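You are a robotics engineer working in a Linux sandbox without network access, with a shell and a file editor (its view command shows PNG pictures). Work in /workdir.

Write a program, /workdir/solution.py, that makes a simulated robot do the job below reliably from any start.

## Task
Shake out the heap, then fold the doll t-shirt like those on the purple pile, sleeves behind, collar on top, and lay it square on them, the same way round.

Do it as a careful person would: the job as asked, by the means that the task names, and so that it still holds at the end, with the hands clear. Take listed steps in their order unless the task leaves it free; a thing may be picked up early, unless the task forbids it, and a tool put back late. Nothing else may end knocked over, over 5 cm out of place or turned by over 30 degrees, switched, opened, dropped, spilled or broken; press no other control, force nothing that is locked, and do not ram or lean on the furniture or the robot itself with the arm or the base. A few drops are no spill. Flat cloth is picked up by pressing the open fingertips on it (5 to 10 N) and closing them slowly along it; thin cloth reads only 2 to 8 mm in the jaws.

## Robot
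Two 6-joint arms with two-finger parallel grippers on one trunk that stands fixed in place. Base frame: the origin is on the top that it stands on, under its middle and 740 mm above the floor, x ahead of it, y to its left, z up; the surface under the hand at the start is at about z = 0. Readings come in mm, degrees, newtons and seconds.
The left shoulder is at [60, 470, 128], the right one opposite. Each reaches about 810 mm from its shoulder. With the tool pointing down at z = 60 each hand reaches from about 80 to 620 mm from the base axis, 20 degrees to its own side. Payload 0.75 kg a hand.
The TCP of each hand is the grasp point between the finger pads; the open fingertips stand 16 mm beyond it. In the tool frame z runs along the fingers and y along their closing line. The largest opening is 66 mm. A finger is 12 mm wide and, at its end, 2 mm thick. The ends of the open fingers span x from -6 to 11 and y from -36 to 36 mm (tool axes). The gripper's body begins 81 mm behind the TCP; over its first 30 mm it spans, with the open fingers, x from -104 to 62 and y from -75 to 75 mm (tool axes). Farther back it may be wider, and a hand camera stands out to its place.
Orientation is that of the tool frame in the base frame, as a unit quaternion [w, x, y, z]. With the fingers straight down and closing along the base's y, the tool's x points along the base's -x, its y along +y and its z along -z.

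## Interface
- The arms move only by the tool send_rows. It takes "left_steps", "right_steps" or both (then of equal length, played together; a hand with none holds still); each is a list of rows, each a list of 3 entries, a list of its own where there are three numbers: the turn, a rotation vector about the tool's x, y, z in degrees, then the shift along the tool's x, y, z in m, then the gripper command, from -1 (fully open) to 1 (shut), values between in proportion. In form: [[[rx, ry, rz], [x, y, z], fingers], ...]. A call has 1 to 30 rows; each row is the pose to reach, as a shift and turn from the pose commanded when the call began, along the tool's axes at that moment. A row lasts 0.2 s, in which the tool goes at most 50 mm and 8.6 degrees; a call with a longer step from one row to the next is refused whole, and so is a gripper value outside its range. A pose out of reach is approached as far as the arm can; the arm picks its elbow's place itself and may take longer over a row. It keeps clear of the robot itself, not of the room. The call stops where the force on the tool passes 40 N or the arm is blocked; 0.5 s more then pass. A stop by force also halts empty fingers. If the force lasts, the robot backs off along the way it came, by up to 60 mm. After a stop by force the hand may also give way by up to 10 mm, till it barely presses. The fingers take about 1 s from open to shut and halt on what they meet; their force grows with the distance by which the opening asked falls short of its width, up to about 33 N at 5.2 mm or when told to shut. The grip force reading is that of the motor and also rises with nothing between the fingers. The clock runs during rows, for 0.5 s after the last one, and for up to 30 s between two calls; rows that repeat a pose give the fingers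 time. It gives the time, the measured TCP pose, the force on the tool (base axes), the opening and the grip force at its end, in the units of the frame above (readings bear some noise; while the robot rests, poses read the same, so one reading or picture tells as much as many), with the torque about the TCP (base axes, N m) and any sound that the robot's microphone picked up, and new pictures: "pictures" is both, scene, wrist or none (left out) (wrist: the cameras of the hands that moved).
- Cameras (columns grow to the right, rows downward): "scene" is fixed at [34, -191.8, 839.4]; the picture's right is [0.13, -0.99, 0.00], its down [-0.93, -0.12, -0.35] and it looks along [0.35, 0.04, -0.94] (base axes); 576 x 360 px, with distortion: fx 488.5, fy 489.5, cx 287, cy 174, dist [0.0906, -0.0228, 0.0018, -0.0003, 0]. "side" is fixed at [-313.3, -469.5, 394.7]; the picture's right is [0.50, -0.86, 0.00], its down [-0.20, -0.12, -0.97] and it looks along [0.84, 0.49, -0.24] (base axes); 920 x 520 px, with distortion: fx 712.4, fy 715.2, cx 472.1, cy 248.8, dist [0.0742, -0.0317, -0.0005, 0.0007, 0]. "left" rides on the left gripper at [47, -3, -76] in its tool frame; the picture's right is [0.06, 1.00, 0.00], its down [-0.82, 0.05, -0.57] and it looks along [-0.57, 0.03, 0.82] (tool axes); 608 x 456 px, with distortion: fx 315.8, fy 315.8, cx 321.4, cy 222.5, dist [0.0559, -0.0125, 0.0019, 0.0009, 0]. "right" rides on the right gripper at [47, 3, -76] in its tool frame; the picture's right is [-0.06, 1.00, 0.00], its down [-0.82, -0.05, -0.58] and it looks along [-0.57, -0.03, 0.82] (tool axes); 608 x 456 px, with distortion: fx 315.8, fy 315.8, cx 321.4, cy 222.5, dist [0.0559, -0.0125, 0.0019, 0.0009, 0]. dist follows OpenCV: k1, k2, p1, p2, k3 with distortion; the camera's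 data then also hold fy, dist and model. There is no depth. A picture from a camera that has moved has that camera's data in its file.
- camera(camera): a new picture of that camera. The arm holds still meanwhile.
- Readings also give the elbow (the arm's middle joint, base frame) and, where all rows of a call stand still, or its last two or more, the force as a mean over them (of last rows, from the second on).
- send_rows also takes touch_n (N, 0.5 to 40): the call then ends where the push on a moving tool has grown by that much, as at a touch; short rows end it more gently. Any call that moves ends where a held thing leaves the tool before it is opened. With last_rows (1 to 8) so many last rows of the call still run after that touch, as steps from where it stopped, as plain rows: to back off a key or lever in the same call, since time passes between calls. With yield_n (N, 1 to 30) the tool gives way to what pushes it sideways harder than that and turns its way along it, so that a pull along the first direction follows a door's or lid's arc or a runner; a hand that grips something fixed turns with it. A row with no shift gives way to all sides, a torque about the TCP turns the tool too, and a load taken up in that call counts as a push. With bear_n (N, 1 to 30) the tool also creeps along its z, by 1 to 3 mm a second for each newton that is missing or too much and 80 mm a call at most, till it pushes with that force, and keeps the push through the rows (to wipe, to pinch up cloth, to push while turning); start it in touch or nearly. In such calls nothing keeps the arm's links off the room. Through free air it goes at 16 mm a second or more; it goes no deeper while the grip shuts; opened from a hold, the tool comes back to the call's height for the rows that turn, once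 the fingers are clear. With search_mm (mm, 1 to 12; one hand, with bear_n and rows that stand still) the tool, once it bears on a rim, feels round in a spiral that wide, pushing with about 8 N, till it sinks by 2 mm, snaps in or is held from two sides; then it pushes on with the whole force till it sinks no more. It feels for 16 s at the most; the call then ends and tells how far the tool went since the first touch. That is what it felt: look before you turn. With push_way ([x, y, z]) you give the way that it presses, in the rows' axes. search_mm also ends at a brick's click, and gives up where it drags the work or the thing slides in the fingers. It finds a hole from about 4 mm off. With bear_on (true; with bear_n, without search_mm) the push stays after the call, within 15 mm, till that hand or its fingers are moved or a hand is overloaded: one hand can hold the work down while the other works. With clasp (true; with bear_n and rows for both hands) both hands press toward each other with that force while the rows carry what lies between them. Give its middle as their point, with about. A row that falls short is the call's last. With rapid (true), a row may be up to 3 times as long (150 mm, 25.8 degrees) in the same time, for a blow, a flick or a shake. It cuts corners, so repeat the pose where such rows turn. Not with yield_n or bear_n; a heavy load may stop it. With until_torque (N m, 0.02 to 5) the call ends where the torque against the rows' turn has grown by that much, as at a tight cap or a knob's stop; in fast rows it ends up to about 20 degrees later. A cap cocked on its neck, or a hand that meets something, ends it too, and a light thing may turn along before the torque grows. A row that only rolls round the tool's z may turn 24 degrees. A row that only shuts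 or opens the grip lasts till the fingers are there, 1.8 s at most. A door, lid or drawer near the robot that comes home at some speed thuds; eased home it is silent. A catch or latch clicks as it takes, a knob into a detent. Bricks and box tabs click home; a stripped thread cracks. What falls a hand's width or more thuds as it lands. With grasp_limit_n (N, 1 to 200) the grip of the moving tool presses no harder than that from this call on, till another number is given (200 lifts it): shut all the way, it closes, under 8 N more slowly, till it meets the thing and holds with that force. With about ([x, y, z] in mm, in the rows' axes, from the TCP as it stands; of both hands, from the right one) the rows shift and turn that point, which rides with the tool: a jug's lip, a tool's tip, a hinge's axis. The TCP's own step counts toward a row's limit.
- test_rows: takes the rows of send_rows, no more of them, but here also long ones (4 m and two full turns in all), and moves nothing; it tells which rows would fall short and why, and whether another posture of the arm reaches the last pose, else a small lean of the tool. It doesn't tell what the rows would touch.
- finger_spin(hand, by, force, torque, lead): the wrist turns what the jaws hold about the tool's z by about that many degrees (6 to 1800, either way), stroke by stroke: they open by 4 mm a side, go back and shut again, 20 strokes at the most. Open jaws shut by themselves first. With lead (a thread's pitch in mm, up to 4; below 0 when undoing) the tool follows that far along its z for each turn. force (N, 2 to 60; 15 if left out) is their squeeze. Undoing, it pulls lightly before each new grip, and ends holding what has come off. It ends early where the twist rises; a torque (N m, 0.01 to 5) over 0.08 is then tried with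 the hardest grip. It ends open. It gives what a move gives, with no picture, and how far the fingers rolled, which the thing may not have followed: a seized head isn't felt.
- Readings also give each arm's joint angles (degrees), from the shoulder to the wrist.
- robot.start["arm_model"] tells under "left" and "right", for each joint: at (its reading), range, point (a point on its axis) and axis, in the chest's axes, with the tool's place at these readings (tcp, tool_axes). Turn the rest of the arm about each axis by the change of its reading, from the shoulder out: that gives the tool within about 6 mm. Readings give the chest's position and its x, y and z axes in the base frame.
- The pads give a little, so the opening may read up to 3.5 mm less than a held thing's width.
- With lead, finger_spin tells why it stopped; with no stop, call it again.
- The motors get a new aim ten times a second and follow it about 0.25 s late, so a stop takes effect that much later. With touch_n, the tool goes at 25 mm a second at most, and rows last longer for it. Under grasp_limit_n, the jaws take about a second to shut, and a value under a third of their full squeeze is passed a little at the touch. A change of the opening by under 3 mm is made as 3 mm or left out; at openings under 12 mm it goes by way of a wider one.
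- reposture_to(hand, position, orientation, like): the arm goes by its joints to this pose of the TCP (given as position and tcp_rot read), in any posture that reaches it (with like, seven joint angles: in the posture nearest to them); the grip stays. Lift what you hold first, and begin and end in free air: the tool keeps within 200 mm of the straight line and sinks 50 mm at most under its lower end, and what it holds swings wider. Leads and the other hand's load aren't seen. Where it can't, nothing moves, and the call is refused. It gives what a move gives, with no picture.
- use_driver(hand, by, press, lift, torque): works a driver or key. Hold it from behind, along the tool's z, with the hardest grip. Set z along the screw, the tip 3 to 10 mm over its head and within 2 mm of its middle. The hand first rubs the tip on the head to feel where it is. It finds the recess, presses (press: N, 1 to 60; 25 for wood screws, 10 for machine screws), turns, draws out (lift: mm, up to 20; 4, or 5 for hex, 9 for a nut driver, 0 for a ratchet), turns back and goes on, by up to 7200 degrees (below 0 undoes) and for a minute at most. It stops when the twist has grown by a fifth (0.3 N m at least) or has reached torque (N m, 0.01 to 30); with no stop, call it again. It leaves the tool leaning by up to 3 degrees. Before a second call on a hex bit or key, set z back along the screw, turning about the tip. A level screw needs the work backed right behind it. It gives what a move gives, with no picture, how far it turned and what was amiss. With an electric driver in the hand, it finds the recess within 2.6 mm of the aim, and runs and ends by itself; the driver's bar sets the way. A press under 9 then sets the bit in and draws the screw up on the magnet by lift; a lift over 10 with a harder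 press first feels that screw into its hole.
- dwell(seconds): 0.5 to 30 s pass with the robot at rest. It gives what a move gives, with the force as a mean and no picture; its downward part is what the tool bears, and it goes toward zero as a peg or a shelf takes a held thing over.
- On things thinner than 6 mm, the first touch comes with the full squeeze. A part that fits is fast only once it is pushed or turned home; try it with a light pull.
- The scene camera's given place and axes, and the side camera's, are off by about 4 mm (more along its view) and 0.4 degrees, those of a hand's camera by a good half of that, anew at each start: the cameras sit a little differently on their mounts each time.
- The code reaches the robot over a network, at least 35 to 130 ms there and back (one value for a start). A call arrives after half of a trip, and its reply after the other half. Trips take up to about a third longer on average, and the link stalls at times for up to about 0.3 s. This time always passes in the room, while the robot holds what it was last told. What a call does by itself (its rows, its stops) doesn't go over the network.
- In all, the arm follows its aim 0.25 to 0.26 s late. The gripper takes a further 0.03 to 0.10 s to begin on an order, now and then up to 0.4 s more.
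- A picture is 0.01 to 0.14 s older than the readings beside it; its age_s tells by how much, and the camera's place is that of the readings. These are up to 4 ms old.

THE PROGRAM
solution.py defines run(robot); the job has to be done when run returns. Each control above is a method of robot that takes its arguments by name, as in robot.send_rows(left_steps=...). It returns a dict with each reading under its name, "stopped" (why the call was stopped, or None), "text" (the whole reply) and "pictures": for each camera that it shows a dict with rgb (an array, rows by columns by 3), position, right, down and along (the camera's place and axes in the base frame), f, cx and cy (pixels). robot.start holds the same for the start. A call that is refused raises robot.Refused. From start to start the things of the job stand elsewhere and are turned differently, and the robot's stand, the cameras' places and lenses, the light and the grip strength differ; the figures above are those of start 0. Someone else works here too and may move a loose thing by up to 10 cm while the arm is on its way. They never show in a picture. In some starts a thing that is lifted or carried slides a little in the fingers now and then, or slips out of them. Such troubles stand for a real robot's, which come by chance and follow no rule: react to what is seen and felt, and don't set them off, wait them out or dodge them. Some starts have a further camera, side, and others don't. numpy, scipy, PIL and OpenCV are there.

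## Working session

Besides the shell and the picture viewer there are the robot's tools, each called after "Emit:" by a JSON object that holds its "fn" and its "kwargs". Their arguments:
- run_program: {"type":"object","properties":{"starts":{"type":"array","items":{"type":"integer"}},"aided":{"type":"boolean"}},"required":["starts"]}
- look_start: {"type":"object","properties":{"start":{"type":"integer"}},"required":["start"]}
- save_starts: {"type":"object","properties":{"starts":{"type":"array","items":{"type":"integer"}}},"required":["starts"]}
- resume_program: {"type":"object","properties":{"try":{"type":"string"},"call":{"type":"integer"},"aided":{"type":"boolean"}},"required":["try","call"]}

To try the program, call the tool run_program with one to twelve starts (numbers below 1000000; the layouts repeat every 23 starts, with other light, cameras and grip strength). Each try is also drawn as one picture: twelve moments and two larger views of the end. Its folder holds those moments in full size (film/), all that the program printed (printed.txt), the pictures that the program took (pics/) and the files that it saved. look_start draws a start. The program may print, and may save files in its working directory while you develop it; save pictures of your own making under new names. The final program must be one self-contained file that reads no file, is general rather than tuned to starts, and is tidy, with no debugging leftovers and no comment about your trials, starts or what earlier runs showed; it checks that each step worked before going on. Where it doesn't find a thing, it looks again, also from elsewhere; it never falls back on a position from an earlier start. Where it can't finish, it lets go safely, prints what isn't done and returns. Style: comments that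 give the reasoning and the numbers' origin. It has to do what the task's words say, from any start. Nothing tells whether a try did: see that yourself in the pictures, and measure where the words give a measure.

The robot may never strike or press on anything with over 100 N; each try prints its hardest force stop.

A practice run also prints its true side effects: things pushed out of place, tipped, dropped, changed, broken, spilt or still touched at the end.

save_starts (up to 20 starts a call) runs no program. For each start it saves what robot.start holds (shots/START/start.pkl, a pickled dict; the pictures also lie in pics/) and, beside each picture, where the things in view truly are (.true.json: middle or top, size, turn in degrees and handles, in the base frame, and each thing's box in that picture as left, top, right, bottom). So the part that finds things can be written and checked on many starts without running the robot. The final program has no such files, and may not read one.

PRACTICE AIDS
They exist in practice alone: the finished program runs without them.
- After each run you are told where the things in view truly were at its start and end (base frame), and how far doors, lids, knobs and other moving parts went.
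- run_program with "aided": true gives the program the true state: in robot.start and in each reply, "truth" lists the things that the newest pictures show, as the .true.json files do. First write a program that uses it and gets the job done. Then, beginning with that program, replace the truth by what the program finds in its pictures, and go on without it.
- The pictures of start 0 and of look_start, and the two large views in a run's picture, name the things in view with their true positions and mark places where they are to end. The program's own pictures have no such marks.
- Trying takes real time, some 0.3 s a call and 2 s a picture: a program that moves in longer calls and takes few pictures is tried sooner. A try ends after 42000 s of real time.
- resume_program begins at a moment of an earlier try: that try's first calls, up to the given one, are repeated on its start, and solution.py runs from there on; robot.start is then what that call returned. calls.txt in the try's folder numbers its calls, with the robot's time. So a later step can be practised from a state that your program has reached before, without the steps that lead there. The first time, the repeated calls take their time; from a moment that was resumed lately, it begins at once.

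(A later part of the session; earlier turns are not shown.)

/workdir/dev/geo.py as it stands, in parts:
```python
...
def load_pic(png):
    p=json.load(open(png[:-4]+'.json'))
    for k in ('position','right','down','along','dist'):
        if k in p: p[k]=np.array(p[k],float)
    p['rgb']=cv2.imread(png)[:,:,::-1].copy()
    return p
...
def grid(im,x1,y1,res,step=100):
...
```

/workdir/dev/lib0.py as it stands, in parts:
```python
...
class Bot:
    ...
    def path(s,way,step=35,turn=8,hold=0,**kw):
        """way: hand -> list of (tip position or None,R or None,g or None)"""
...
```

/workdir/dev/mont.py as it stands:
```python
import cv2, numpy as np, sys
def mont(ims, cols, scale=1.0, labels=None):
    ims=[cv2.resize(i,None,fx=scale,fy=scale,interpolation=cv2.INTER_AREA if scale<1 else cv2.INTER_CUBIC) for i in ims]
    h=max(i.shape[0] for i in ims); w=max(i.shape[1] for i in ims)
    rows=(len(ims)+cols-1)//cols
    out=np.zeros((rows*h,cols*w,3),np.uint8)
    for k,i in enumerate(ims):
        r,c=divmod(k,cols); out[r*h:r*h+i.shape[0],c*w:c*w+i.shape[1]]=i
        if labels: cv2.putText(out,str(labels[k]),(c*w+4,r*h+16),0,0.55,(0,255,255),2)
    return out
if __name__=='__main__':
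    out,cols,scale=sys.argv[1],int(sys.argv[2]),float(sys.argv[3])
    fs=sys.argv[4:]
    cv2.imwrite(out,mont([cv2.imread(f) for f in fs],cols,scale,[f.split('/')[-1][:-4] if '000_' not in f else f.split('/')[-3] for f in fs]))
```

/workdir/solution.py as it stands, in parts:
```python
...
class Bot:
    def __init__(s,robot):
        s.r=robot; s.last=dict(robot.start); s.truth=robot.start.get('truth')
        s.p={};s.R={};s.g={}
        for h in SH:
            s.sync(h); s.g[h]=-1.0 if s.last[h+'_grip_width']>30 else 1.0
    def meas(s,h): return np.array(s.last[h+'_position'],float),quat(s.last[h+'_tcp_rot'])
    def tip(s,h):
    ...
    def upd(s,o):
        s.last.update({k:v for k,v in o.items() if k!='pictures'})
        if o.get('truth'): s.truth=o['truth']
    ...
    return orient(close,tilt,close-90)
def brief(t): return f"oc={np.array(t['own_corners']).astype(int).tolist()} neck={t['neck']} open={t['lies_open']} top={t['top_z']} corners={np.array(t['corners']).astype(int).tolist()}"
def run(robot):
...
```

Emit:
{"fn": "resume_program", "kwargs": {"try": "006_start0", "call": 2, "aided": true}}

```text
start 0: the program ran to its end; ended at 12 s after 6 calls; force stops 0; side effects: doll tee is still touched; picture: runs/007_start0/film.png
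truly, at the start (base frame, mm): purple doll t-shirt middle [400.0, -124.0, 21.0], its own corners (two of the hem, then the upper outer ends) [[365.0, -219.0, 2.0], [409.0, -189.0, 21.0], [513.0, -172.0, 3.0], [336.0, -48.0, 1.0]], the middle of its top edge [491.0, -126.0, 8.0], 26% lying open; scrap tray middle [235.0, 200.0, 11.0], turned -86.0 degrees; blue eye middle [314.0, 317.0, 64.0], turned -90.0 degrees; folded doll t-shirt middle [313.0, -485.0, 30.0], turned -68.0 degrees; folded doll t-shirt middle [319.0, -473.0, 10.0], turned -70.0 degrees
truly, at the end (base frame, mm): purple doll t-shirt middle [406.0, -126.0, 20.0], its own corners (two of the hem, then the upper outer ends) [[365.0, -219.0, 2.0], [424.0, -188.0, 18.0], [507.0, -151.0, 1.0], [331.0, -63.0, 1.0]], the middle of its top edge [496.0, -124.0, 8.0], 27% lying open; scrap tray middle [235.0, 200.0, 11.0], turned -86.0 degrees; folded doll t-shirt middle [319.0, -473.0, 10.0], turned -70.0 degrees; folded doll t-shirt middle [313.0, -485.0, 30.0], turned -68.0 degrees; blue eye middle [314.0, 317.0, 64.0], turned -90.0 degrees
[321.7 -57.2  10.8] 40.1 [-4.7, 11.1, 2.0] [ 502.1 -163.8    7.1] 40.1 [-10.2, -7.0, 1.8]
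[322.5 -60.4   4. ] 25.8 [-4.3, 11.0, 2.3] [ 505.6 -160.5    4.9] 26.2 [-10.9, -5.6, 5.8]
[324.7 -65.8   1.1] 13.9 [-4.3, 10.3, 4.2] [ 507.7 -155.2    4.6] 13.9 [-10.6, -6.4, 9.5]
[327.8 -71.7   0.9] 1.4 [-4.0, 8.0, 9.5] [ 507.6 -152.3    4.5] 2.4 [-8.0, -3.7, 11.1]
```

```bash
cd /workdir; d=$(ls -d runs/* | tail -1); ls $d/pics/*.png; python3 - <<E
import sys,glob,cv2,numpy as np; sys.path.insert(0,'dev')
from mont import mont
fs=sorted(glob.glob('$d/pics/*left.png'))[-5:]+sorted(glob.glob('$d/pics/*right.png'))[-5:]
cv2.imwrite('view/a.png',mont([(255*(cv2.imread(f)[30:300,150:490]/255.)**.55).astype(np.uint8) for f in fs],5))
E
```

```text
runs/007_start0/pics/003_left.png
runs/007_start0/pics/004_right.png
runs/007_start0/pics/005_left.png
runs/007_start0/pics/005_right.png
runs/007_start0/pics/007_left.png
runs/007_start0/pics/007_right.png
runs/007_start0/pics/008_left.png
runs/007_start0/pics/008_right.png
runs/007_start0/pics/009_left.png
runs/007_start0/pics/009_right.png
```

View /workdir/view/a.png

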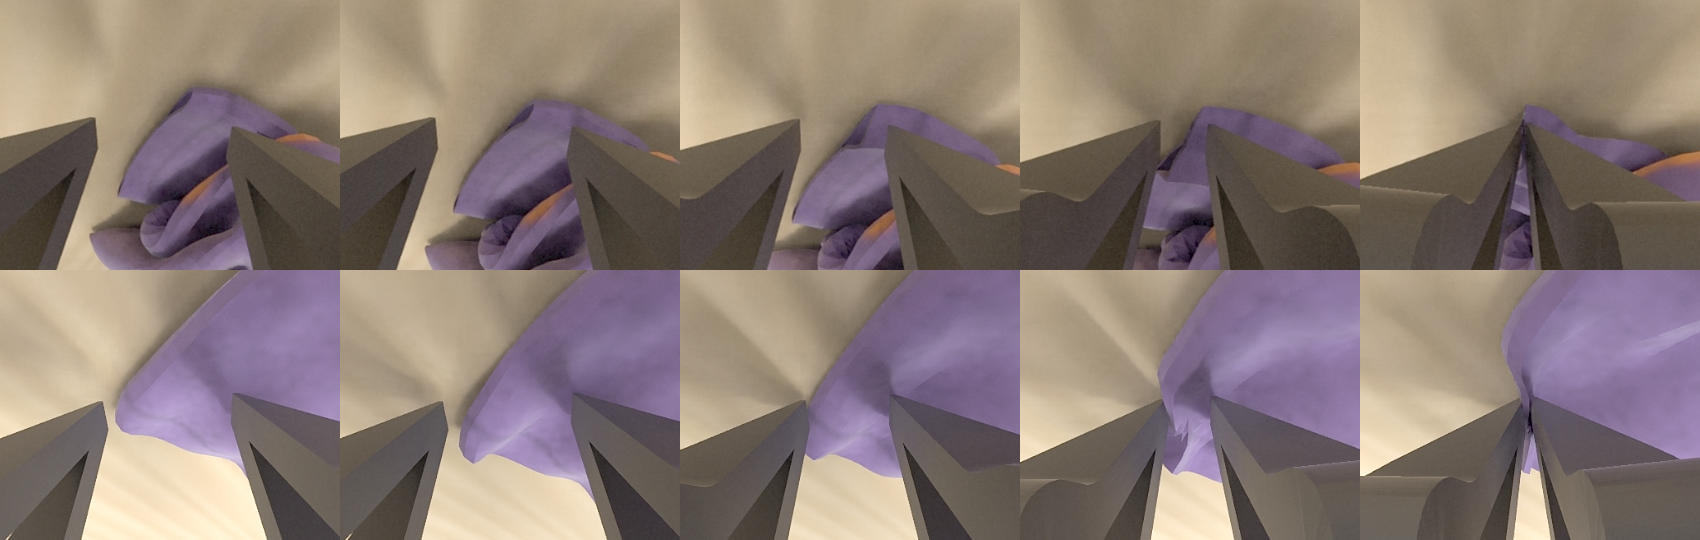

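```bash
cd /workdir
cat > dev/core.py <<'E'
import numpy as np
import cv2
from scipy.spatial.transform import Rotation as Rot

HANDS = ('left', 'right')
TIP = 16.0
UP = np.array([0.0, 0.0, 1.0])
UPPER_ARM, FOREARM, HAND = 306.0, 300.0, 216.0
SHOULDER = {'left': np.array([60.0, 470.0, 128.0]), 'right': np.array([60.0, -470.0, 128.0])}


def unit(deg):
    return np.array([np.cos(np.radians(deg)), np.sin(np.radians(deg))])


def heading(v):
    return float(np.degrees(np.arctan2(v[1], v[0])))


def wrap(deg):
    return (deg + 180.0) % 360.0 - 180.0


def at(xy, z):
    return np.array([xy[0], xy[1], float(z)])


def tool_axes(yaw, tilt=0.0, toward=None):
    """yaw: heading of the tool's -x with the fingers down; they close across it."""
    upright = Rot.from_euler('z', yaw, degrees=True).as_matrix() @ np.diag([-1.0, 1.0, -1.0])
    axis = at(unit((yaw if toward is None else toward) - 90.0), 0.0)
    return Rot.from_rotvec(axis * np.radians(tilt)).as_matrix() @ upright


def strain(hand, tip, axes):
    """0 where the arm takes the pose with ease, else roughly mm beyond."""
    d = tip - HAND * axes[:, 2] - SHOULDER[hand]
    r, span = np.hypot(d[0], d[1]), np.linalg.norm(d)
    if span > 585.0:
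        return span - 585.0
    rise = np.arctan2(d[2], r) + np.arccos((span ** 2 + UPPER_ARM ** 2 - FOREARM ** 2) / (2 * span * UPPER_ARM))
    elbow = UPPER_ARM * at(d[:2] / r * np.cos(rise), np.sin(rise))
    bend = np.degrees(np.arccos(np.clip((d - elbow) @ axes[:, 2] / FOREARM, -1, 1)))
    return max(0.0, 4.0 * (bend - 120.0)) + max(0.0, -(SHOULDER[hand][1] + elbow[1]) - 515.0)


def radial(hand, xy):
    return heading(np.asarray(xy[:2]) - SHOULDER[hand][:2])


def easy_axes(hand, tip, yaw=None, least=0.0, toward=None):
    yaw = radial(hand, tip) if yaw is None else yaw
    toward = radial(hand, tip) if toward is None else toward
    tilts = sorted(np.arange(0.0, 81.0, 2.0), key=lambda t: abs(t - least))
    options = [tool_axes(yaw, t, toward) for t in tilts]
    return min(options, key=lambda axes: strain(hand, tip, axes))


def grip_for(width):
    return 1.0 - 2.0 * width / 66.0


class Halt(Exception):
    pass


class Arms:
    def __init__(self, robot):
        self.robot = robot
        self.reading = dict(robot.start)
        self.tip, self.axes, self.grip = {}, {}, {}
        for hand in HANDS:
            self.tip[hand], self.axes[hand] = self.measured(hand)
            self.grip[hand] = grip_for(self.width(hand)) if self.width(hand) > 12 else 1.0
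        self.stopped = None

    def measured(self, hand):
        w, x, y, z = self.reading[hand + '_tcp_rot']
        axes = Rot.from_quat([x, y, z, w]).as_matrix()
        return np.array(self.reading[hand + '_position']) + TIP * axes[:, 2], axes

    def width(self, hand):
        return self.reading[hand + '_grip_width']

    def picture(self, camera):
        reply = self.robot.camera(camera=camera)
        self.reading.update(reply)
        return reply['pictures'][camera]

    def play(self, rows, **options):
        count = max(len(r) for r in rows.values())
        rows = {hand: r + [r[-1]] * (count - len(r)) for hand, r in rows.items()}
        for first in range(0, count, 30):
            steps = {}
            for hand, poses in rows.items():
                base = self.axes[hand]
                origin = self.tip[hand] - TIP * base[:, 2]
                steps[hand + '_steps'] = [
                    [np.degrees(Rot.from_matrix(base.T @ axes).as_rotvec()).tolist(),
                     (base.T @ (tip - TIP * axes[:, 2] - origin) / 1000.0).tolist(), float(np.clip(grip, -1, 1))]
                    for tip, axes, grip in poses[first:first + 30]]
            reply = self.robot.send_rows(**steps, **options)
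            self.reading.update(reply)
            self.stopped = reply['stopped']
            for hand, poses in rows.items():
                self.tip[hand], self.axes[hand], self.grip[hand] = poses[first:first + 30][-1]
                tip, axes = self.measured(hand)
                if self.stopped:
                    self.tip[hand], self.axes[hand] = tip, axes
                elif 'bear_n' in options:
                    self.tip[hand] = at(self.tip[hand], tip[2] - 7.0)
            if self.stopped:
                log('STOP', self.stopped)
                return False
        return True

    def rows_for(self, ways, step=40.0, turn=8.0):
        now = {hand: (self.tip[hand], self.axes[hand], self.grip[hand]) for hand in ways}
        rows = {hand: [] for hand in ways}
        for i in range(max(len(way) for way in ways.values())):
            goal, spin, count = {}, {}, 1
            for hand, way in ways.items():
                given = (tuple(way[min(i, len(way) - 1)]) + (None, None))[:3]
                goal[hand] = tuple(old if new is None else new for old, new in zip(now[hand], given))
                goal[hand] = (np.asarray(goal[hand][0], float),) + goal[hand][1:]
                spin[hand] = Rot.from_matrix(now[hand][1].T @ goal[hand][1]).as_rotvec()
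                count = max(count, np.linalg.norm(goal[hand][0] - now[hand][0]) / step,
                            np.degrees(np.linalg.norm(spin[hand])) / turn)
            count = int(np.ceil(count))
            for hand in ways:
                for part in np.arange(1, count + 1) / count:
                    rows[hand].append((now[hand][0] + part * (goal[hand][0] - now[hand][0]),
                                       now[hand][1] @ Rot.from_rotvec(spin[hand] * part).as_matrix(), goal[hand][2]))
            now = goal
        return rows

    def move(self, ways, step=45.0, rest=0, **options):
        rows = self.rows_for(ways, step)
        return self.play({hand: r + [r[-1]] * rest for hand, r in rows.items()}, **options)

    def pinch(self, hands, force=7.0, press_rows=5, close_rows=5):
        down = np.mean([self.axes[hand].T @ -UP for hand in hands], axis=0)
        rows = {}
        for hand in hands:
            grips = [self.grip[hand]] * press_rows + list(np.linspace(self.grip[hand], 1.0, close_rows + 1)[1:]) + [1.0]
            rows[hand] = [(self.tip[hand], self.axes[hand], grip) for grip in grips]
        return self.play(rows, bear_n=force, push_way=(down / np.linalg.norm(down)).tolist())


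# ---------------------------------------------------------------- seeing
CELL = 2.0
ORIGIN = np.array([0.0, -660.0])
GRID = np.stack(np.meshgrid(np.arange(350) * CELL, np.arange(500) * CELL, indexing='ij'), -1) + ORIGIN


def project(picture, points):
    d = points - picture['position']
    depth = d @ picture['along']
    x, y = d @ picture['right'] / np.maximum(depth, 1), d @ picture['down'] / np.maximum(depth, 1)
    k1, k2, p1, p2, k3 = picture.get('dist', np.zeros(5))
    r2 = np.minimum(x * x + y * y, 2.5)
    gain = 1 + r2 * (k1 + r2 * (k2 + r2 * k3))
    u = picture['cx'] + picture['f'] * (x * gain + 2 * p1 * x * y + p2 * (r2 + 2 * x * x))
    v = picture['cy'] + picture.get('fy', picture['f']) * (y * gain + p1 * (r2 + 2 * y * y) + 2 * p2 * x * y)
    return np.where(depth > 1, u, -1).astype(np.float32), v.astype(np.float32)


class View:
    def __init__(self, picture, height=3.0, grid=GRID):
        self.picture, self.grid = picture, grid
        u, v = project(picture, np.dstack([grid, np.full(grid.shape[:2], height)]))
        rgb = cv2.GaussianBlur(picture['rgb'].astype(np.float32), (0, 0), 0.6)
        self.rgb = cv2.remap(rgb, u, v, cv2.INTER_LINEAR)
        self.inside = (u >= 0) & (v >= 0) & (u <= rgb.shape[1] - 1) & (v <= rgb.shape[0] - 1)
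        tone = np.log(self.rgb + 4.0)
        blue, red = tone[..., 2] - tone[..., 1], tone[..., 0] - tone[..., 1]
        self.purple = self.inside & (blue > 0.14) & (red > 0.08)
        self.orange = self.inside & (blue < -0.58) & (red > 0.4)
        self.cloth = self.purple | self.orange | (self.inside & (red > 0.36))
        self.wood = self.inside & ~self.cloth & (blue < -0.12) & (self.rgb[..., 1] > 60)


def disc(mm):
    size = 2 * int(round(mm / CELL)) + 1
    return cv2.getStructuringElement(cv2.MORPH_ELLIPSE, (size, size))


def cell_of(xy):
    return tuple(np.clip(np.round((np.asarray(xy[:2]) - ORIGIN) / CELL).astype(int), 0, np.array(GRID.shape[:2]) - 1))


def patches(view):
    mask = cv2.morphologyEx(view.cloth.astype(np.uint8), cv2.MORPH_OPEN, disc(4))
    count, labels = cv2.connectedComponents(mask)
    found = []
    for k in range(1, count):
        patch = (labels == k).astype(np.uint8)
        if (view.purple & (patch > 0)).sum() * CELL ** 2 > 3000:
            cv2.drawContours(patch, cv2.findContours(patch, cv2.RETR_EXTERNAL, cv2.CHAIN_APPROX_NONE)[0], -1, 1, -1)
            found.append(patch > 0)
    return found


def outline(mask):
    contour = max(cv2.findContours(mask.astype(np.uint8), cv2.RETR_EXTERNAL, cv2.CHAIN_APPROX_NONE)[0], key=len)
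    return contour[:, 0, ::-1] * CELL + ORIGIN


def depth_map(mask):
    m = mask.astype(np.uint8)
    return CELL * (cv2.distanceTransform(m, cv2.DIST_L2, 5) - cv2.distanceTransform(1 - m, cv2.DIST_L2, 5))


def hand_offset(picture, mask, xy):
    """Shift from where the map has the cloth to where the hand's camera sees it."""
    view = View(picture)
    near = np.linalg.norm(GRID - xy[:2], axis=-1) < 55
    seen = (view.cloth.astype(np.float32) - view.wood) * near
    i, j = cell_of(xy)
    pad, reach = 30, 12
    seen = np.pad(seen, 60)[i + 60 - pad:i + 61 + pad, j + 60 - pad:j + 61 + pad]
    known = np.pad(np.clip(depth_map(mask) / 4.0, -1, 1), 60, constant_values=-1)
    known = known[i + 60 - pad - reach:i + 61 + pad + reach, j + 60 - pad - reach:j + 61 + pad + reach]
    score = cv2.matchTemplate(known.astype(np.float32), seen, cv2.TM_CCORR) / max(np.abs(seen).sum(), 1)
    shifts = -CELL * (np.stack(np.meshgrid(*[np.arange(-reach, reach + 1)] * 2, indexing='ij'), -1))
    best = np.unravel_index(np.argmax(score - 1.5e-4 * (shifts ** 2).sum(-1)), score.shape)
    return shifts[best], float(score[best])
E
cat > dev/dbg.py <<'E'

np.set_printoptions(precision=1,suppress=True,linewidth=220)
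_LOG=open('log.txt','w')
def log(*a):
    print(*a,file=_LOG,flush=True)
def truth(A,name='purple'):
    T=A.reading.get('truth')
    if not T: return None
    if isinstance(T,dict): T=T.get('things',T)
    T=[t for t in T if name in t['name']]
    return max(T,key=lambda t:t['centre'][2]) if T else None
def brief(A):
    t=truth(A)
    return '' if t is None else f"oc={np.array(t['own_corners']).astype(int).tolist()} neck={np.array(t['neck']).astype(int).tolist()} open={t['lies_open']} top={t['top_z']}"
def rep(A,tag,hands=HANDS):
    s=f"{tag} t={A.reading['time']:.1f}"
    for h in hands:
        p,_=A.measured(h); s+=f" | {h[0]} tip={p} err={p-A.tip[h]} F={np.array(A.reading[h+'_contact_force'])} w={A.width(h)}"
    log(s)
def variant(robot,n):
    return int(abs(robot.start['pictures']['scene']['position'][0])*10)%n
E
cat > dev/e5.py <<'E'
PARK={'left':np.array([290,430,230.]),'right':np.array([300,-490,230.])}
def park(A):
    A.move({h:[(at(A.tip[h],max(A.tip[h][2],150)),easy_axes(h,at(A.tip[h],max(A.tip[h][2],150)))),(PARK[h],tool_axes(0))] for h in HANDS})
def grasp_plan(h,mask,end,inward):
    D=depth_map(mask); best=None
    for dx in range(-30,31,2):
      for dy in range(-30,31,2):
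        c=end+[dx,dy]
        if D[cell_of(c)]<5: continue
        r=radial(h,c)
        for dyaw in (-30,-15,0,15,30):
            u=unit(r+dyaw+90)
            a,b=D[cell_of(c+20*u)],D[cell_of(c-20*u)]
            cost=np.hypot(dx,dy)+2*max(0,12-max(a,b))+0.1*abs(dyaw)+2*max(0,10-D[cell_of(c)])
            if best is None or cost<best[0]: best=(cost,c,r+dyaw)
    return best[1],best[2]
def run(robot):
    A=Arms(robot)
    park(A)
    v=View(A.picture('scene'))
    t=truth(A); m=[p for p in patches(v) if p[cell_of(t['centre'])]][0]
    o=outline(m); d=np.linalg.norm(o[:,None]-o[None],axis=-1); i,j=np.unravel_index(d.argmax(),d.shape)
    e=sorted([o[i],o[j]],key=lambda p:-p[1]); log('ends',e,brief(A))
    G={};R={}
    for h,p in zip(HANDS,e):
        c,yaw=grasp_plan(h,m,p,None); G[h]=c
        R[h]=easy_axes(h,at(c,60),yaw,24,toward=yaw); log(h,c,yaw,R[h][:,2])
    A.move({h:[(at(G[h],0)-150*R[h][:,2],R[h],grip_for(40)),(at(G[h],30),)] for h in HANDS}); rep(A,'hover')
    W={}
    for h in HANDS:
        s,q=hand_offset(A.picture(h),m,G[h]); log(h,'offset',s,q)
        err=A.measured(h)[0]-A.tip[h]
        W[h]=[(at(G[h]+s,10)-err,)]
    A.move(W); rep(A,'low')
    A.pinch(HANDS); rep(A,'pinch')
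    S=170
    def P(h,x,z,s=S,y0=-40): 
        p=np.array([x,y0+(s if h=='left' else -s),z],float); return p,easy_axes(h,p,-90 if h=='left' else 90,24)
    ok=A.move({h:[(at(A.tip[h],70),),P(h,360,250,130),P(h,330,400)] for h in HANDS}); rep(A,'lift')
    A.picture('side'); log(brief(A))
    if not ok or min(A.width(h) for h in HANDS)<.5: print('lost',[A.width(h) for h in HANDS]); return
    A.move({h:[(A.tip[h]+d,) for d in ([0,0,50],[0,0,-30],[0,0,50],[0,0,-30],[0,0,0])] for h in HANDS},step=100,rapid=True,rest=2); rep(A,'shake')
    A.picture('side'); log(brief(A))
    A.move({h:[P(h,170,400),P(h,170,290),P(h,460,20)] for h in HANDS}); rep(A,'lay')
    A.move({h:[(None,None,grip_for(30))] for h in HANDS},rest=2)
    park(A)
    A.picture('scene');A.picture('side'); log(brief(A)); print(truth(A)['lies_open'])
E
cat dev/core.py dev/dbg.py dev/e5.py > solution.py
```

```text
(no output)
```

Emit:
{"fn": "run_program", "kwargs": {"starts": [0,1,2,3,4,10], "aided": true}}

```text
start 0: the program ran to its end; ended at 28 s after 16 calls; force stops 0; side effects: none; picture: runs/008_start0/film.png
truly, at the start (base frame, mm): purple doll t-shirt middle [400.0, -124.0, 21.0], its own corners (two of the hem, then the upper outer ends) [[365.0, -219.0, 2.0], [409.0, -189.0, 21.0], [513.0, -172.0, 3.0], [336.0, -48.0, 1.0]], the middle of its top edge [491.0, -126.0, 8.0], 26% lying open; scrap tray middle [235.0, 200.0, 11.0], turned -86.0 degrees; blue eye middle [314.0, 317.0, 64.0], turned -90.0 degrees; folded doll t-shirt middle [313.0, -485.0, 30.0], turned -68.0 degrees; folded doll t-shirt middle [319.0, -473.0, 10.0], turned -70.0 degrees
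truly, at the end (base frame, mm): purple doll t-shirt middle [426.0, -63.0, 13.0], its own corners (two of the hem, then the upper outer ends) [[269.0, -63.0, 4.0], [395.0, -163.0, 2.0], [442.0, -252.0, 5.0], [468.0, 144.0, 2.0]], the middle of its top edge [452.0, -68.0, 2.0], 48% lying open; blue eye middle [314.0, 317.0, 64.0], turned -90.0 degrees; folded doll t-shirt middle [313.0, -485.0, 30.0], turned -68.0 degrees; folded doll t-shirt middle [319.0, -473.0, 10.0], turned -70.0 degrees; scrap tray middle [235.0, 200.0, 11.0], turned -86.0 degrees; leaflet middle [589.0, 335.0, 133.0], turned -90.0 degrees
0.48

start 1: the program ran to its end; ended at 28 s after 16 calls; force stops 0; side effects: none; picture: runs/008_start1/film.png
truly, at the start (base frame, mm): purple doll t-shirt middle [340.0, -197.0, 21.0], its own corners (two of the hem, then the upper outer ends) [[264.0, -264.0, 2.0], [317.0, -258.0, 21.0], [416.0, -293.0, 3.0], [320.0, -99.0, 1.0]], the middle of its top edge [419.0, -243.0, 8.0], 27% lying open; folded doll t-shirt middle [398.0, -467.0, 30.0], turned -112.0 degrees; folded doll t-shirt middle [406.0, -472.0, 10.0], turned -114.0 degrees; scrap tray middle [235.0, 200.0, 11.0], turned -86.0 degrees; blue eye middle [314.0, 317.0, 64.0], turned -90.0 degrees; blue eye middle [314.0, 353.0, 64.0], turned -90.0 degrees
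truly, at the end (base frame, mm): purple doll t-shirt middle [443.0, -68.0, 9.0], its own corners (two of the hem, then the upper outer ends) [[290.0, -42.0, 2.0], [391.0, -148.0, 2.0], [455.0, -260.0, 8.0], [480.0, 134.0, 6.0]], the middle of its top edge [521.0, -75.0, 2.0], 53% lying open; blue eye middle [314.0, 353.0, 64.0], turned -90.0 degrees; blue eye middle [314.0, 317.0, 64.0], turned -90.0 degrees; folded doll t-shirt middle [398.0, -467.0, 30.0], turned -112.0 degrees; folded doll t-shirt middle [406.0, -472.0, 10.0], turned -114.0 degrees; scrap tray middle [235.0, 200.0, 11.0], turned -86.0 degrees; leaflet middle [589.0, 335.0, 133.0], turned -90.0 degrees
0.53

start 2: the program ran to its end; ended at 31 s after 16 calls; force stops 0; side effects: none; picture: runs/008_start2/film.png
truly, at the start (base frame, mm): purple doll t-shirt middle [373.0, -123.0, 21.0], its own corners (two of the hem, then the upper outer ends) [[324.0, -210.0, 2.0], [371.0, -188.0, 21.0], [477.0, -189.0, 3.0], [323.0, -36.0, 1.0]], the middle of its top edge [463.0, -140.0, 8.0], 27% lying open; blue eye middle [314.0, 353.0, 64.0], turned -90.0 degrees; blue eye middle [314.0, 317.0, 64.0], turned -90.0 degrees; leaflet middle [589.0, 335.0, 133.0], turned -90.0 degrees; folded doll t-shirt middle [263.0, -432.0, 30.0], turned -84.0 degrees; folded doll t-shirt middle [273.0, -425.0, 10.0], turned -86.0 degrees; scrap tray middle [235.0, 200.0, 11.0], turned -86.0 degrees
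truly, at the end (base frame, mm): purple doll t-shirt middle [385.0, -48.0, 7.0], its own corners (two of the hem, then the upper outer ends) [[213.0, 84.0, 2.0], [217.0, -176.0, 9.0], [474.0, -250.0, 5.0], [471.0, 151.0, 2.0]], the middle of its top edge [452.0, -52.0, 3.0], 86% lying open; blue eye middle [314.0, 353.0, 64.0], turned -90.0 degrees; blue eye middle [314.0, 317.0, 64.0], turned -90.0 degrees; folded doll t-shirt middle [263.0, -432.0, 30.0], turned -84.0 degrees; folded doll t-shirt middle [273.0, -425.0, 10.0], turned -86.0 degrees; scrap tray middle [235.0, 200.0, 11.0], turned -86.0 degrees; leaflet middle [589.0, 335.0, 133.0], turned -90.0 degrees
0.86

start 3: the program ran to its end; ended at 25 s after 16 calls; force stops 0; side effects: none; picture: runs/008_start3/film.png
truly, at the start (base frame, mm): purple doll t-shirt middle [383.0, -135.0, 21.0], its own corners (two of the hem, then the upper outer ends) [[299.0, -189.0, 2.0], [351.0, -192.0, 21.0], [444.0, -242.0, 3.0], [380.0, -35.0, 1.0]], the middle of its top edge [455.0, -192.0, 8.0], 27% lying open; blue eye middle [314.0, 353.0, 64.0], turned -90.0 degrees; blue eye middle [314.0, 317.0, 64.0], turned -90.0 degrees; leaflet middle [589.0, 335.0, 133.0], turned -90.0 degrees; folded doll t-shirt middle [301.0, -444.0, 30.0], turned -82.0 degrees; folded doll t-shirt middle [311.0, -435.0, 10.0], turned -85.0 degrees; scrap tray middle [235.0, 200.0, 11.0], turned -86.0 degrees
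truly, at the end (base frame, mm): purple doll t-shirt middle [445.0, -52.0, 10.0], its own corners (two of the hem, then the upper outer ends) [[301.0, -52.0, 2.0], [413.0, -160.0, 5.0], [447.0, -236.0, 7.0], [484.0, 146.0, 10.0]], the middle of its top edge [514.0, -61.0, 2.0], 50% lying open; blue eye middle [314.0, 353.0, 64.0], turned -90.0 degrees; blue eye middle [314.0, 317.0, 64.0], turned -90.0 degrees; folded doll t-shirt middle [301.0, -444.0, 30.0], turned -82.0 degrees; folded doll t-shirt middle [311.0, -435.0, 10.0], turned -85.0 degrees; scrap tray middle [235.0, 200.0, 11.0], turned -86.0 degrees; leaflet middle [589.0, 335.0, 133.0], turned -90.0 degrees
0.5

start 4: the program ran to its end; ended at 25 s after 16 calls; force stops 0; side effects: none; picture: runs/008_start4/film.png
truly, at the start (base frame, mm): purple doll t-shirt middle [297.0, -161.0, 21.0], its own corners (two of the hem, then the upper outer ends) [[255.0, -252.0, 2.0], [301.0, -226.0, 21.0], [406.0, -218.0, 3.0], [240.0, -79.0, 1.0]], the middle of its top edge [388.0, -170.0, 8.0], 26% lying open; blue eye middle [314.0, 353.0, 64.0], turned -90.0 degrees; folded doll t-shirt middle [339.0, -481.0, 30.0], turned -104.0 degrees; blue eye middle [314.0, 317.0, 64.0], turned -90.0 degrees; folded doll t-shirt middle [348.0, -487.0, 10.0], turned -107.0 degrees; leaflet middle [589.0, 335.0, 133.0], turned -90.0 degrees; scrap tray middle [235.0, 200.0, 11.0], turned -86.0 degrees
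truly, at the end (base frame, mm): purple doll t-shirt middle [380.0, -65.0, 6.0], its own corners (two of the hem, then the upper outer ends) [[205.0, 54.0, 2.0], [221.0, -202.0, 11.0], [469.0, -255.0, 11.0], [465.0, 139.0, 6.0]], the middle of its top edge [436.0, -66.0, 2.0], 83% lying open; blue eye middle [314.0, 353.0, 64.0], turned -90.0 degrees; blue eye middle [314.0, 317.0, 64.0], turned -90.0 degrees; folded doll t-shirt middle [339.0, -481.0, 30.0], turned -104.0 degrees; folded doll t-shirt middle [348.0, -487.0, 10.0], turned -107.0 degrees; scrap tray middle [235.0, 200.0, 11.0], turned -86.0 degrees; leaflet middle [589.0, 335.0, 133.0], turned -90.0 degrees
0.83

start 10: the program ran to its end; ended at 27 s after 16 calls; force stops 0; side effects: none; picture: runs/008_start10/film.png
truly, at the start (base frame, mm): purple doll t-shirt middle [326.0, -125.0, 21.0], its own corners (two of the hem, then the upper outer ends) [[254.0, -195.0, 2.0], [306.0, -188.0, 21.0], [407.0, -218.0, 3.0], [302.0, -28.0, 1.0]], the middle of its top edge [407.0, -167.0, 8.0], 27% lying open; scrap tray middle [235.0, 200.0, 11.0], turned -86.0 degrees; folded doll t-shirt middle [377.0, -479.0, 30.0], turned -112.0 degrees; folded doll t-shirt middle [385.0, -483.0, 10.0], turned -115.0 degrees
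truly, at the end (base frame, mm): purple doll t-shirt middle [390.0, -44.0, 6.0], its own corners (two of the hem, then the upper outer ends) [[219.0, 81.0, 2.0], [235.0, -178.0, 9.0], [485.0, -242.0, 8.0], [471.0, 152.0, 2.0]], the middle of its top edge [413.0, -44.0, 2.0], 78% lying open; blue eye middle [314.0, 317.0, 64.0], turned -90.0 degrees; folded doll t-shirt middle [377.0, -479.0, 30.0], turned -112.0 degrees; folded doll t-shirt middle [385.0, -483.0, 10.0], turned -115.0 degrees; scrap tray middle [235.0, 200.0, 11.0], turned -86.0 degrees; leaflet middle [589.0, 335.0, 133.0], turned -90.0 degrees
0.78
```

```bash
cd /workdir; ls runs/008_start0; cat runs/008_start[01]/log.txt; grep -h -E "offset|STOP" runs/008*/log.txt; python3 dev/mont.py view/a.png 4 0.5 $(for d in $(ls -d runs/008*); do ls $d/pics/*.png | grep -v 000_ | tail -4; done)
```

```text
calls.txt
film
film.png
log.txt
pics
printed.txt
solution.py
ends [array([322., -48.]), array([ 516., -162.])] oc=[[365, -219, 2], [409, -189, 21], [513, -172, 3], [336, -48, 1]] neck=[491, -126, 8] open=0.26 top=62.0
left [328. -58.] -93.08875497246105 [-0.  -0.4 -0.9]
right [ 508. -158.] 34.85445556610366 [ 0.3  0.2 -0.9]
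hover t=8.5 | l tip=[327.1 -53.9  32.8] err=[-0.9  4.1  2.8] F=[-6.9 11.3  0.4] w=40.1 | r tip=[ 504.9 -161.2   27.3] err=[-3.1 -3.2 -2.7] F=[-10.   -7.7   0.4] w=40.1
left offset [ 4. 10.] 0.9634309411048889
right offset [10. -6.] 0.9576453566551208
low t=9.7 | l tip=[333.1 -53.3  14.3] err=[ 0.2 -1.2  7.1] F=[ 1.6 -1.9  5.1] w=40.1 | r tip=[ 517.4 -162.7   10.5] err=[-3.6 -1.8 -2.2] F=[-9.9 -6.7  2.7] w=40.1
pinch t=13.6 | l tip=[339.3 -55.    0.8] err=[ 6.4 -3.   7. ] F=[-4.7  7.9  9.7] w=2.4 | r tip=[ 523.5 -154.8    3.7] err=[2.5 6.  7. ] F=[-5.  -2.3 10. ] w=3.1
lift t=16.8 | l tip=[327.4 132.5 391. ] err=[-2.6  2.5 -9. ] F=[ -7.7   7.2 -11.6] w=2.4 | r tip=[ 328.2 -211.4  392.9] err=[-1.8 -1.4 -7.1] F=[ -6.3  -6.3 -10.7] w=2.7
oc=[[287, -59, 198], [307, -162, 297], [328, -217, 392], [325, 133, 396]] neck=[375, -57, 316] open=0.32 top=405.0
shake t=18.3 | l tip=[327.2 134.  433.8] err=[-2.8  4.  33.8] F=[-3.6  3.4 -5. ] w=2.4 | r tip=[ 328.8 -211.9  443.9] err=[-1.2 -1.9 43.9] F=[ -7.5  -7.2 -16.2] w=2.7
oc=[[295, -62, 243], [309, -164, 346], [328, -216, 444], [325, 135, 439]] neck=[358, -57, 354] open=0.29 top=456.0
lay t=22.6 | l tip=[454.3 132.2  48.7] err=[-5.7  2.2 28.7] F=[-7.6  5.6  1.4] w=2.4 | r tip=[ 457.6 -212.5   63.4] err=[-2.4 -2.5 43.4] F=[-8.4 -5.7  0.1] w=2.7
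oc=[[269, -63, 4], [395, -163, 2], [442, -252, 5], [468, 144, 2]] neck=[452, -68, 2] open=0.48 top=46.0
ends [array([ 312., -102.]), array([ 428., -294.])] oc=[[264, -264, 2], [317, -258, 21], [416, -293, 3], [320, -99, 1]] neck=[419, -243, 8] open=0.27 top=62.0
left [ 318. -112.] -36.092339505827496 [ 0.3 -0.2 -0.9]
right [ 422. -286.] 26.943652139192316 [ 0.4  0.2 -0.9]
hover t=8.3 | l tip=[ 318.3 -106.1   31.6] err=[0.3 5.9 1.6] F=[-6.  16.6  0.2] w=40.0 | r tip=[ 420.8 -288.5   33. ] err=[-1.2 -2.5  3. ] F=[-6.  -3.8  2.1] w=40.0
left offset [-6.  4.] 0.9257325530052185
right offset [-2.  2.] 0.9758891463279724
low t=9.4 | l tip=[ 312.5 -113.6   16.3] err=[0.8 0.3 7.9] F=[ 1.4 -3.5  5. ] w=40.0 | r tip=[ 425.5 -284.    12.9] err=[ 4.3 -2.5  5.9] F=[ 0.8 -0.7  4.5] w=40.0
pinch t=13.6 | l tip=[ 308.9 -121.5    6.8] err=[-2.8 -7.5  7. ] F=[-2.2  4.4  8.4] w=3.5 | r tip=[ 426.9 -276.1    4.1] err=[5.8 5.4 7. ] F=[ 0.3  3.  10.4] w=2.4
lift t=17.0 | l tip=[326.6 139.  390.7] err=[-3.4  9.  -9.3] F=[ -5.7   7.9 -12.2] w=3.4 | r tip=[ 330.  -209.7  397.5] err=[ 0.   0.3 -2.5] F=[-5.7 -3.5 -8.3] w=2.2
oc=[[288, -36, 205], [301, -149, 297], [326, -220, 401], [327, 139, 389]] neck=[390, -56, 323] open=0.35 top=409.0
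shake t=18.2 | l tip=[328.2 138.2 434. ] err=[-1.8  8.2 34. ] F=[-3.2  2.8 -4.2] w=3.4 | r tip=[ 329.7 -209.8  450. ] err=[-0.3  0.2 50. ] F=[ -5.7  -4.1 -11.5] w=2.2
oc=[[301, -41, 252], [306, -152, 346], [327, -221, 453], [328, 137, 433]] neck=[393, -59, 373] open=0.34 top=458.0
lay t=22.2 | l tip=[453.6 135.1  53.8] err=[-6.4  5.1 33.8] F=[-7.3  5.7  0.5] w=3.4 | r tip=[ 457.5 -216.5   69.3] err=[-2.5 -6.5 49.3] F=[-6.  -4.   1.3] w=2.2
oc=[[290, -42, 2], [391, -148, 2], [455, -260, 8], [480, 134, 6]] neck=[521, -75, 2] open=0.53 top=39.0
left offset [ 4. 10.] 0.9634309411048889
right offset [10. -6.] 0.9576453566551208
left offset [-6.  4.] 0.9257325530052185
right offset [-2.  2.] 0.9758891463279724
left offset [-2. -4.] 0.9155232906341553
right offset [8. 2.] 0.9494341015815735
left offset [2. 8.] 0.9366154074668884
right offset [12. 10.] 0.9713363647460938
left offset [2. 2.] 0.9066490530967712
right offset [-0. -4.] 0.9632707834243774
left offset [-4.  2.] 0.9737890362739563
right offset [-0. -8.] 0.944232702255249
```

View /workdir/view/a.png

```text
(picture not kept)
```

```bash
cd /workdir
python3 - <<'E'
s=open('dev/core.py').read()
s=s.replace("""            self.stopped = reply['stopped']
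""","""            self.stopped = reply['stopped']
            note(reply)
""")
open('dev/core.py','w').write(s)
E
cat >> dev/dbg.py <<'E'
def note(reply):
    for l in reply['text'].split('\n'):
        if l.strip() and not l.startswith(('time','left_','right_','chest','pictures','left joints','right joints','stops so')): log('   TEXT',l[:300])
E
cat > dev/e5.py <<'E'
PARK={'left':np.array([290,430,230.]),'right':np.array([300,-490,230.])}
def park(A):
    A.move({h:[(at(A.tip[h],max(A.tip[h][2],110)),easy_axes(h,at(A.tip[h],max(A.tip[h][2],110)),heading(-A.axes[h][:,0]),20)),(PARK[h],tool_axes(0))] for h in HANDS})
def grasp_plan(h,mask,end,half=20):
    D=depth_map(mask); best=None
    for dx in range(-30,31,2):
      for dy in range(-30,31,2):
        c=end+[dx,dy]
        if D[cell_of(c)]<5: continue
        r=radial(h,c)
        for dyaw in (-30,-15,0,15,30):
            u=unit(r+dyaw+90)
            a,b=D[cell_of(c+half*u)],D[cell_of(c-half*u)]
            cost=np.hypot(dx,dy)+2*max(0,12-max(a,b))+0.1*abs(dyaw)+2*max(0,10-D[cell_of(c)])
            if best is None or cost<best[0]: best=(cost,c,r+dyaw)
    return best[1],best[2]
def take(A,m,ends,width=40):
    G={};R={}
    for h,p in ends.items():
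        c,yaw=grasp_plan(h,m,np.array(p[:2],float),width/2); G[h]=c
        R[h]=easy_axes(h,at(c,60),yaw,24,toward=yaw); log(h,c,yaw,R[h][:,2])
    A.move({h:[(at(G[h],0)-130*R[h][:,2],R[h],grip_for(width)),(at(G[h]-4*unit(radial(h,G[h])),26),)] for h in G}); rep(A,'hover')
    W={};T={}
    for h in G:
        s,q=hand_offset(A.picture(h),m,G[h]); log(h,'offset',s,q)
        T[h]=G[h]+s
        W[h]=[(at(T[h]-5*unit(radial(h,G[h])),6),)]
    A.move(W); rep(A,'low')
    A.pinch(list(G)); rep(A,'pinch')
    for h in G:
        e=A.measured(h)[0][:2]-T[h]; r=radial(h,G[h]); log('MISS',h,round(e@unit(r),1),round(e@unit(r+90),1),A.width(h))
def P(h,x,z,s,y0=-50,least=24):
    p=np.array([x,y0+(s if h=='left' else -s),z],float); return p,easy_axes(h,p+[0,0,40*(z>300)],-90 if h=='left' else 90,least)
def shake(A,n=3,way=([0,0,40],[0,0,40],[0,0,-60],[0,0,-60])):
    A.move({h:[(A.tip[h]+d,) for d in list(way)*n+[[0,0,0]]] for h in HANDS},step=140,rapid=True,rest=2); rep(A,'shake')
def look(A):
    v=View(A.picture('scene')); t=truth(A); ps=patches(v)
    return v,min(ps,key=lambda p:np.linalg.norm(GRID[p].mean(0)-t['centre'][:2]))
def run(robot):
    A=Arms(robot); V=variant(robot,2); log('variant',V)
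    park(A)
    v,m=look(A)
    o=outline(m); d=np.linalg.norm(o[:,None]-o[None],axis=-1); i,j=np.unravel_index(d.argmax(),d.shape)
    e=sorted([o[i],o[j]],key=lambda p:-p[1]); log('ends',e,brief(A))
    take(A,m,dict(zip(HANDS,e)))
    if V==0:
        ok=A.move({'right':[(at(A.tip['right'],70),),P('right',360,250,110),P('right',330,370,120),P('right',320,380,170)],
                   'left':[(at(A.tip['left'],20),),P('left',330,25,60),P('left',330,60,60),P('left',320,380,170)]})
    else:
        ok=A.move({'left':[(at(A.tip['left'],70),),P('left',330,250,60),P('left',330,370,80),P('left',320,380,170)],
                   'right':[(at(A.tip['right'],20),),P('right',380,25,110),P('right',350,60,90),P('right',320,380,170)]})
    rep(A,'lift'); A.picture('side'); log(brief(A))
    if not ok or min(A.width(h) for h in HANDS)<.5: print('lost',[A.width(h) for h in HANDS]); return
    shake(A,2); A.picture('side'); log(brief(A))
    A.move({h:[P(h,200,330,170),P(h,210,250,170),P(h,450,20,170)] for h in HANDS}); rep(A,'lay')
    A.move({h:[(None,None,grip_for(30))] for h in HANDS},rest=2)
    park(A)
    v,m=look(A); log(brief(A)); t=truth(A); print(V,t['lies_open'])
    if t['lies_open']<.7: return
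    e=sorted(t['own_corners'][:2],key=lambda p:-p[1])
    take(A,m,dict(zip(HANDS,e)))
    ok=A.move({h:[(at(A.tip[h],70),),P(h,300,250,115),P(h,310,390,115)] for h in HANDS}); rep(A,'lift')
    if not ok or min(A.width(h) for h in HANDS)<.5: print('lost',[A.width(h) for h in HANDS]); return
    shake(A,2); A.picture('side'); log(brief(A))
    A.move({h:[P(h,150,360,115),P(h,160,310,115),P(h,470,15,118,-60)] for h in HANDS}); rep(A,'lay')
    A.move({h:[(None,None,grip_for(30))] for h in HANDS},rest=2)
    park(A)
    v,m=look(A); log(brief(A)); t=truth(A); print(t['lies_open'])
E
cat dev/core.py dev/dbg.py dev/e5.py > solution.py; python3 - <<'E'
import pickle
for i in range(12): print(i,int(abs(pickle.load(open(f'/workdir/shots/{i}/start.pkl','rb'))['pictures']['scene']['position'][0])*10)%2,end='; ')
E
```

```text
0 0; 1 1; 2 1; 3 0; 4 1; 5 0; 6 0; 7 0; 8 0; 9 0; 10 0; 11 1; 
```

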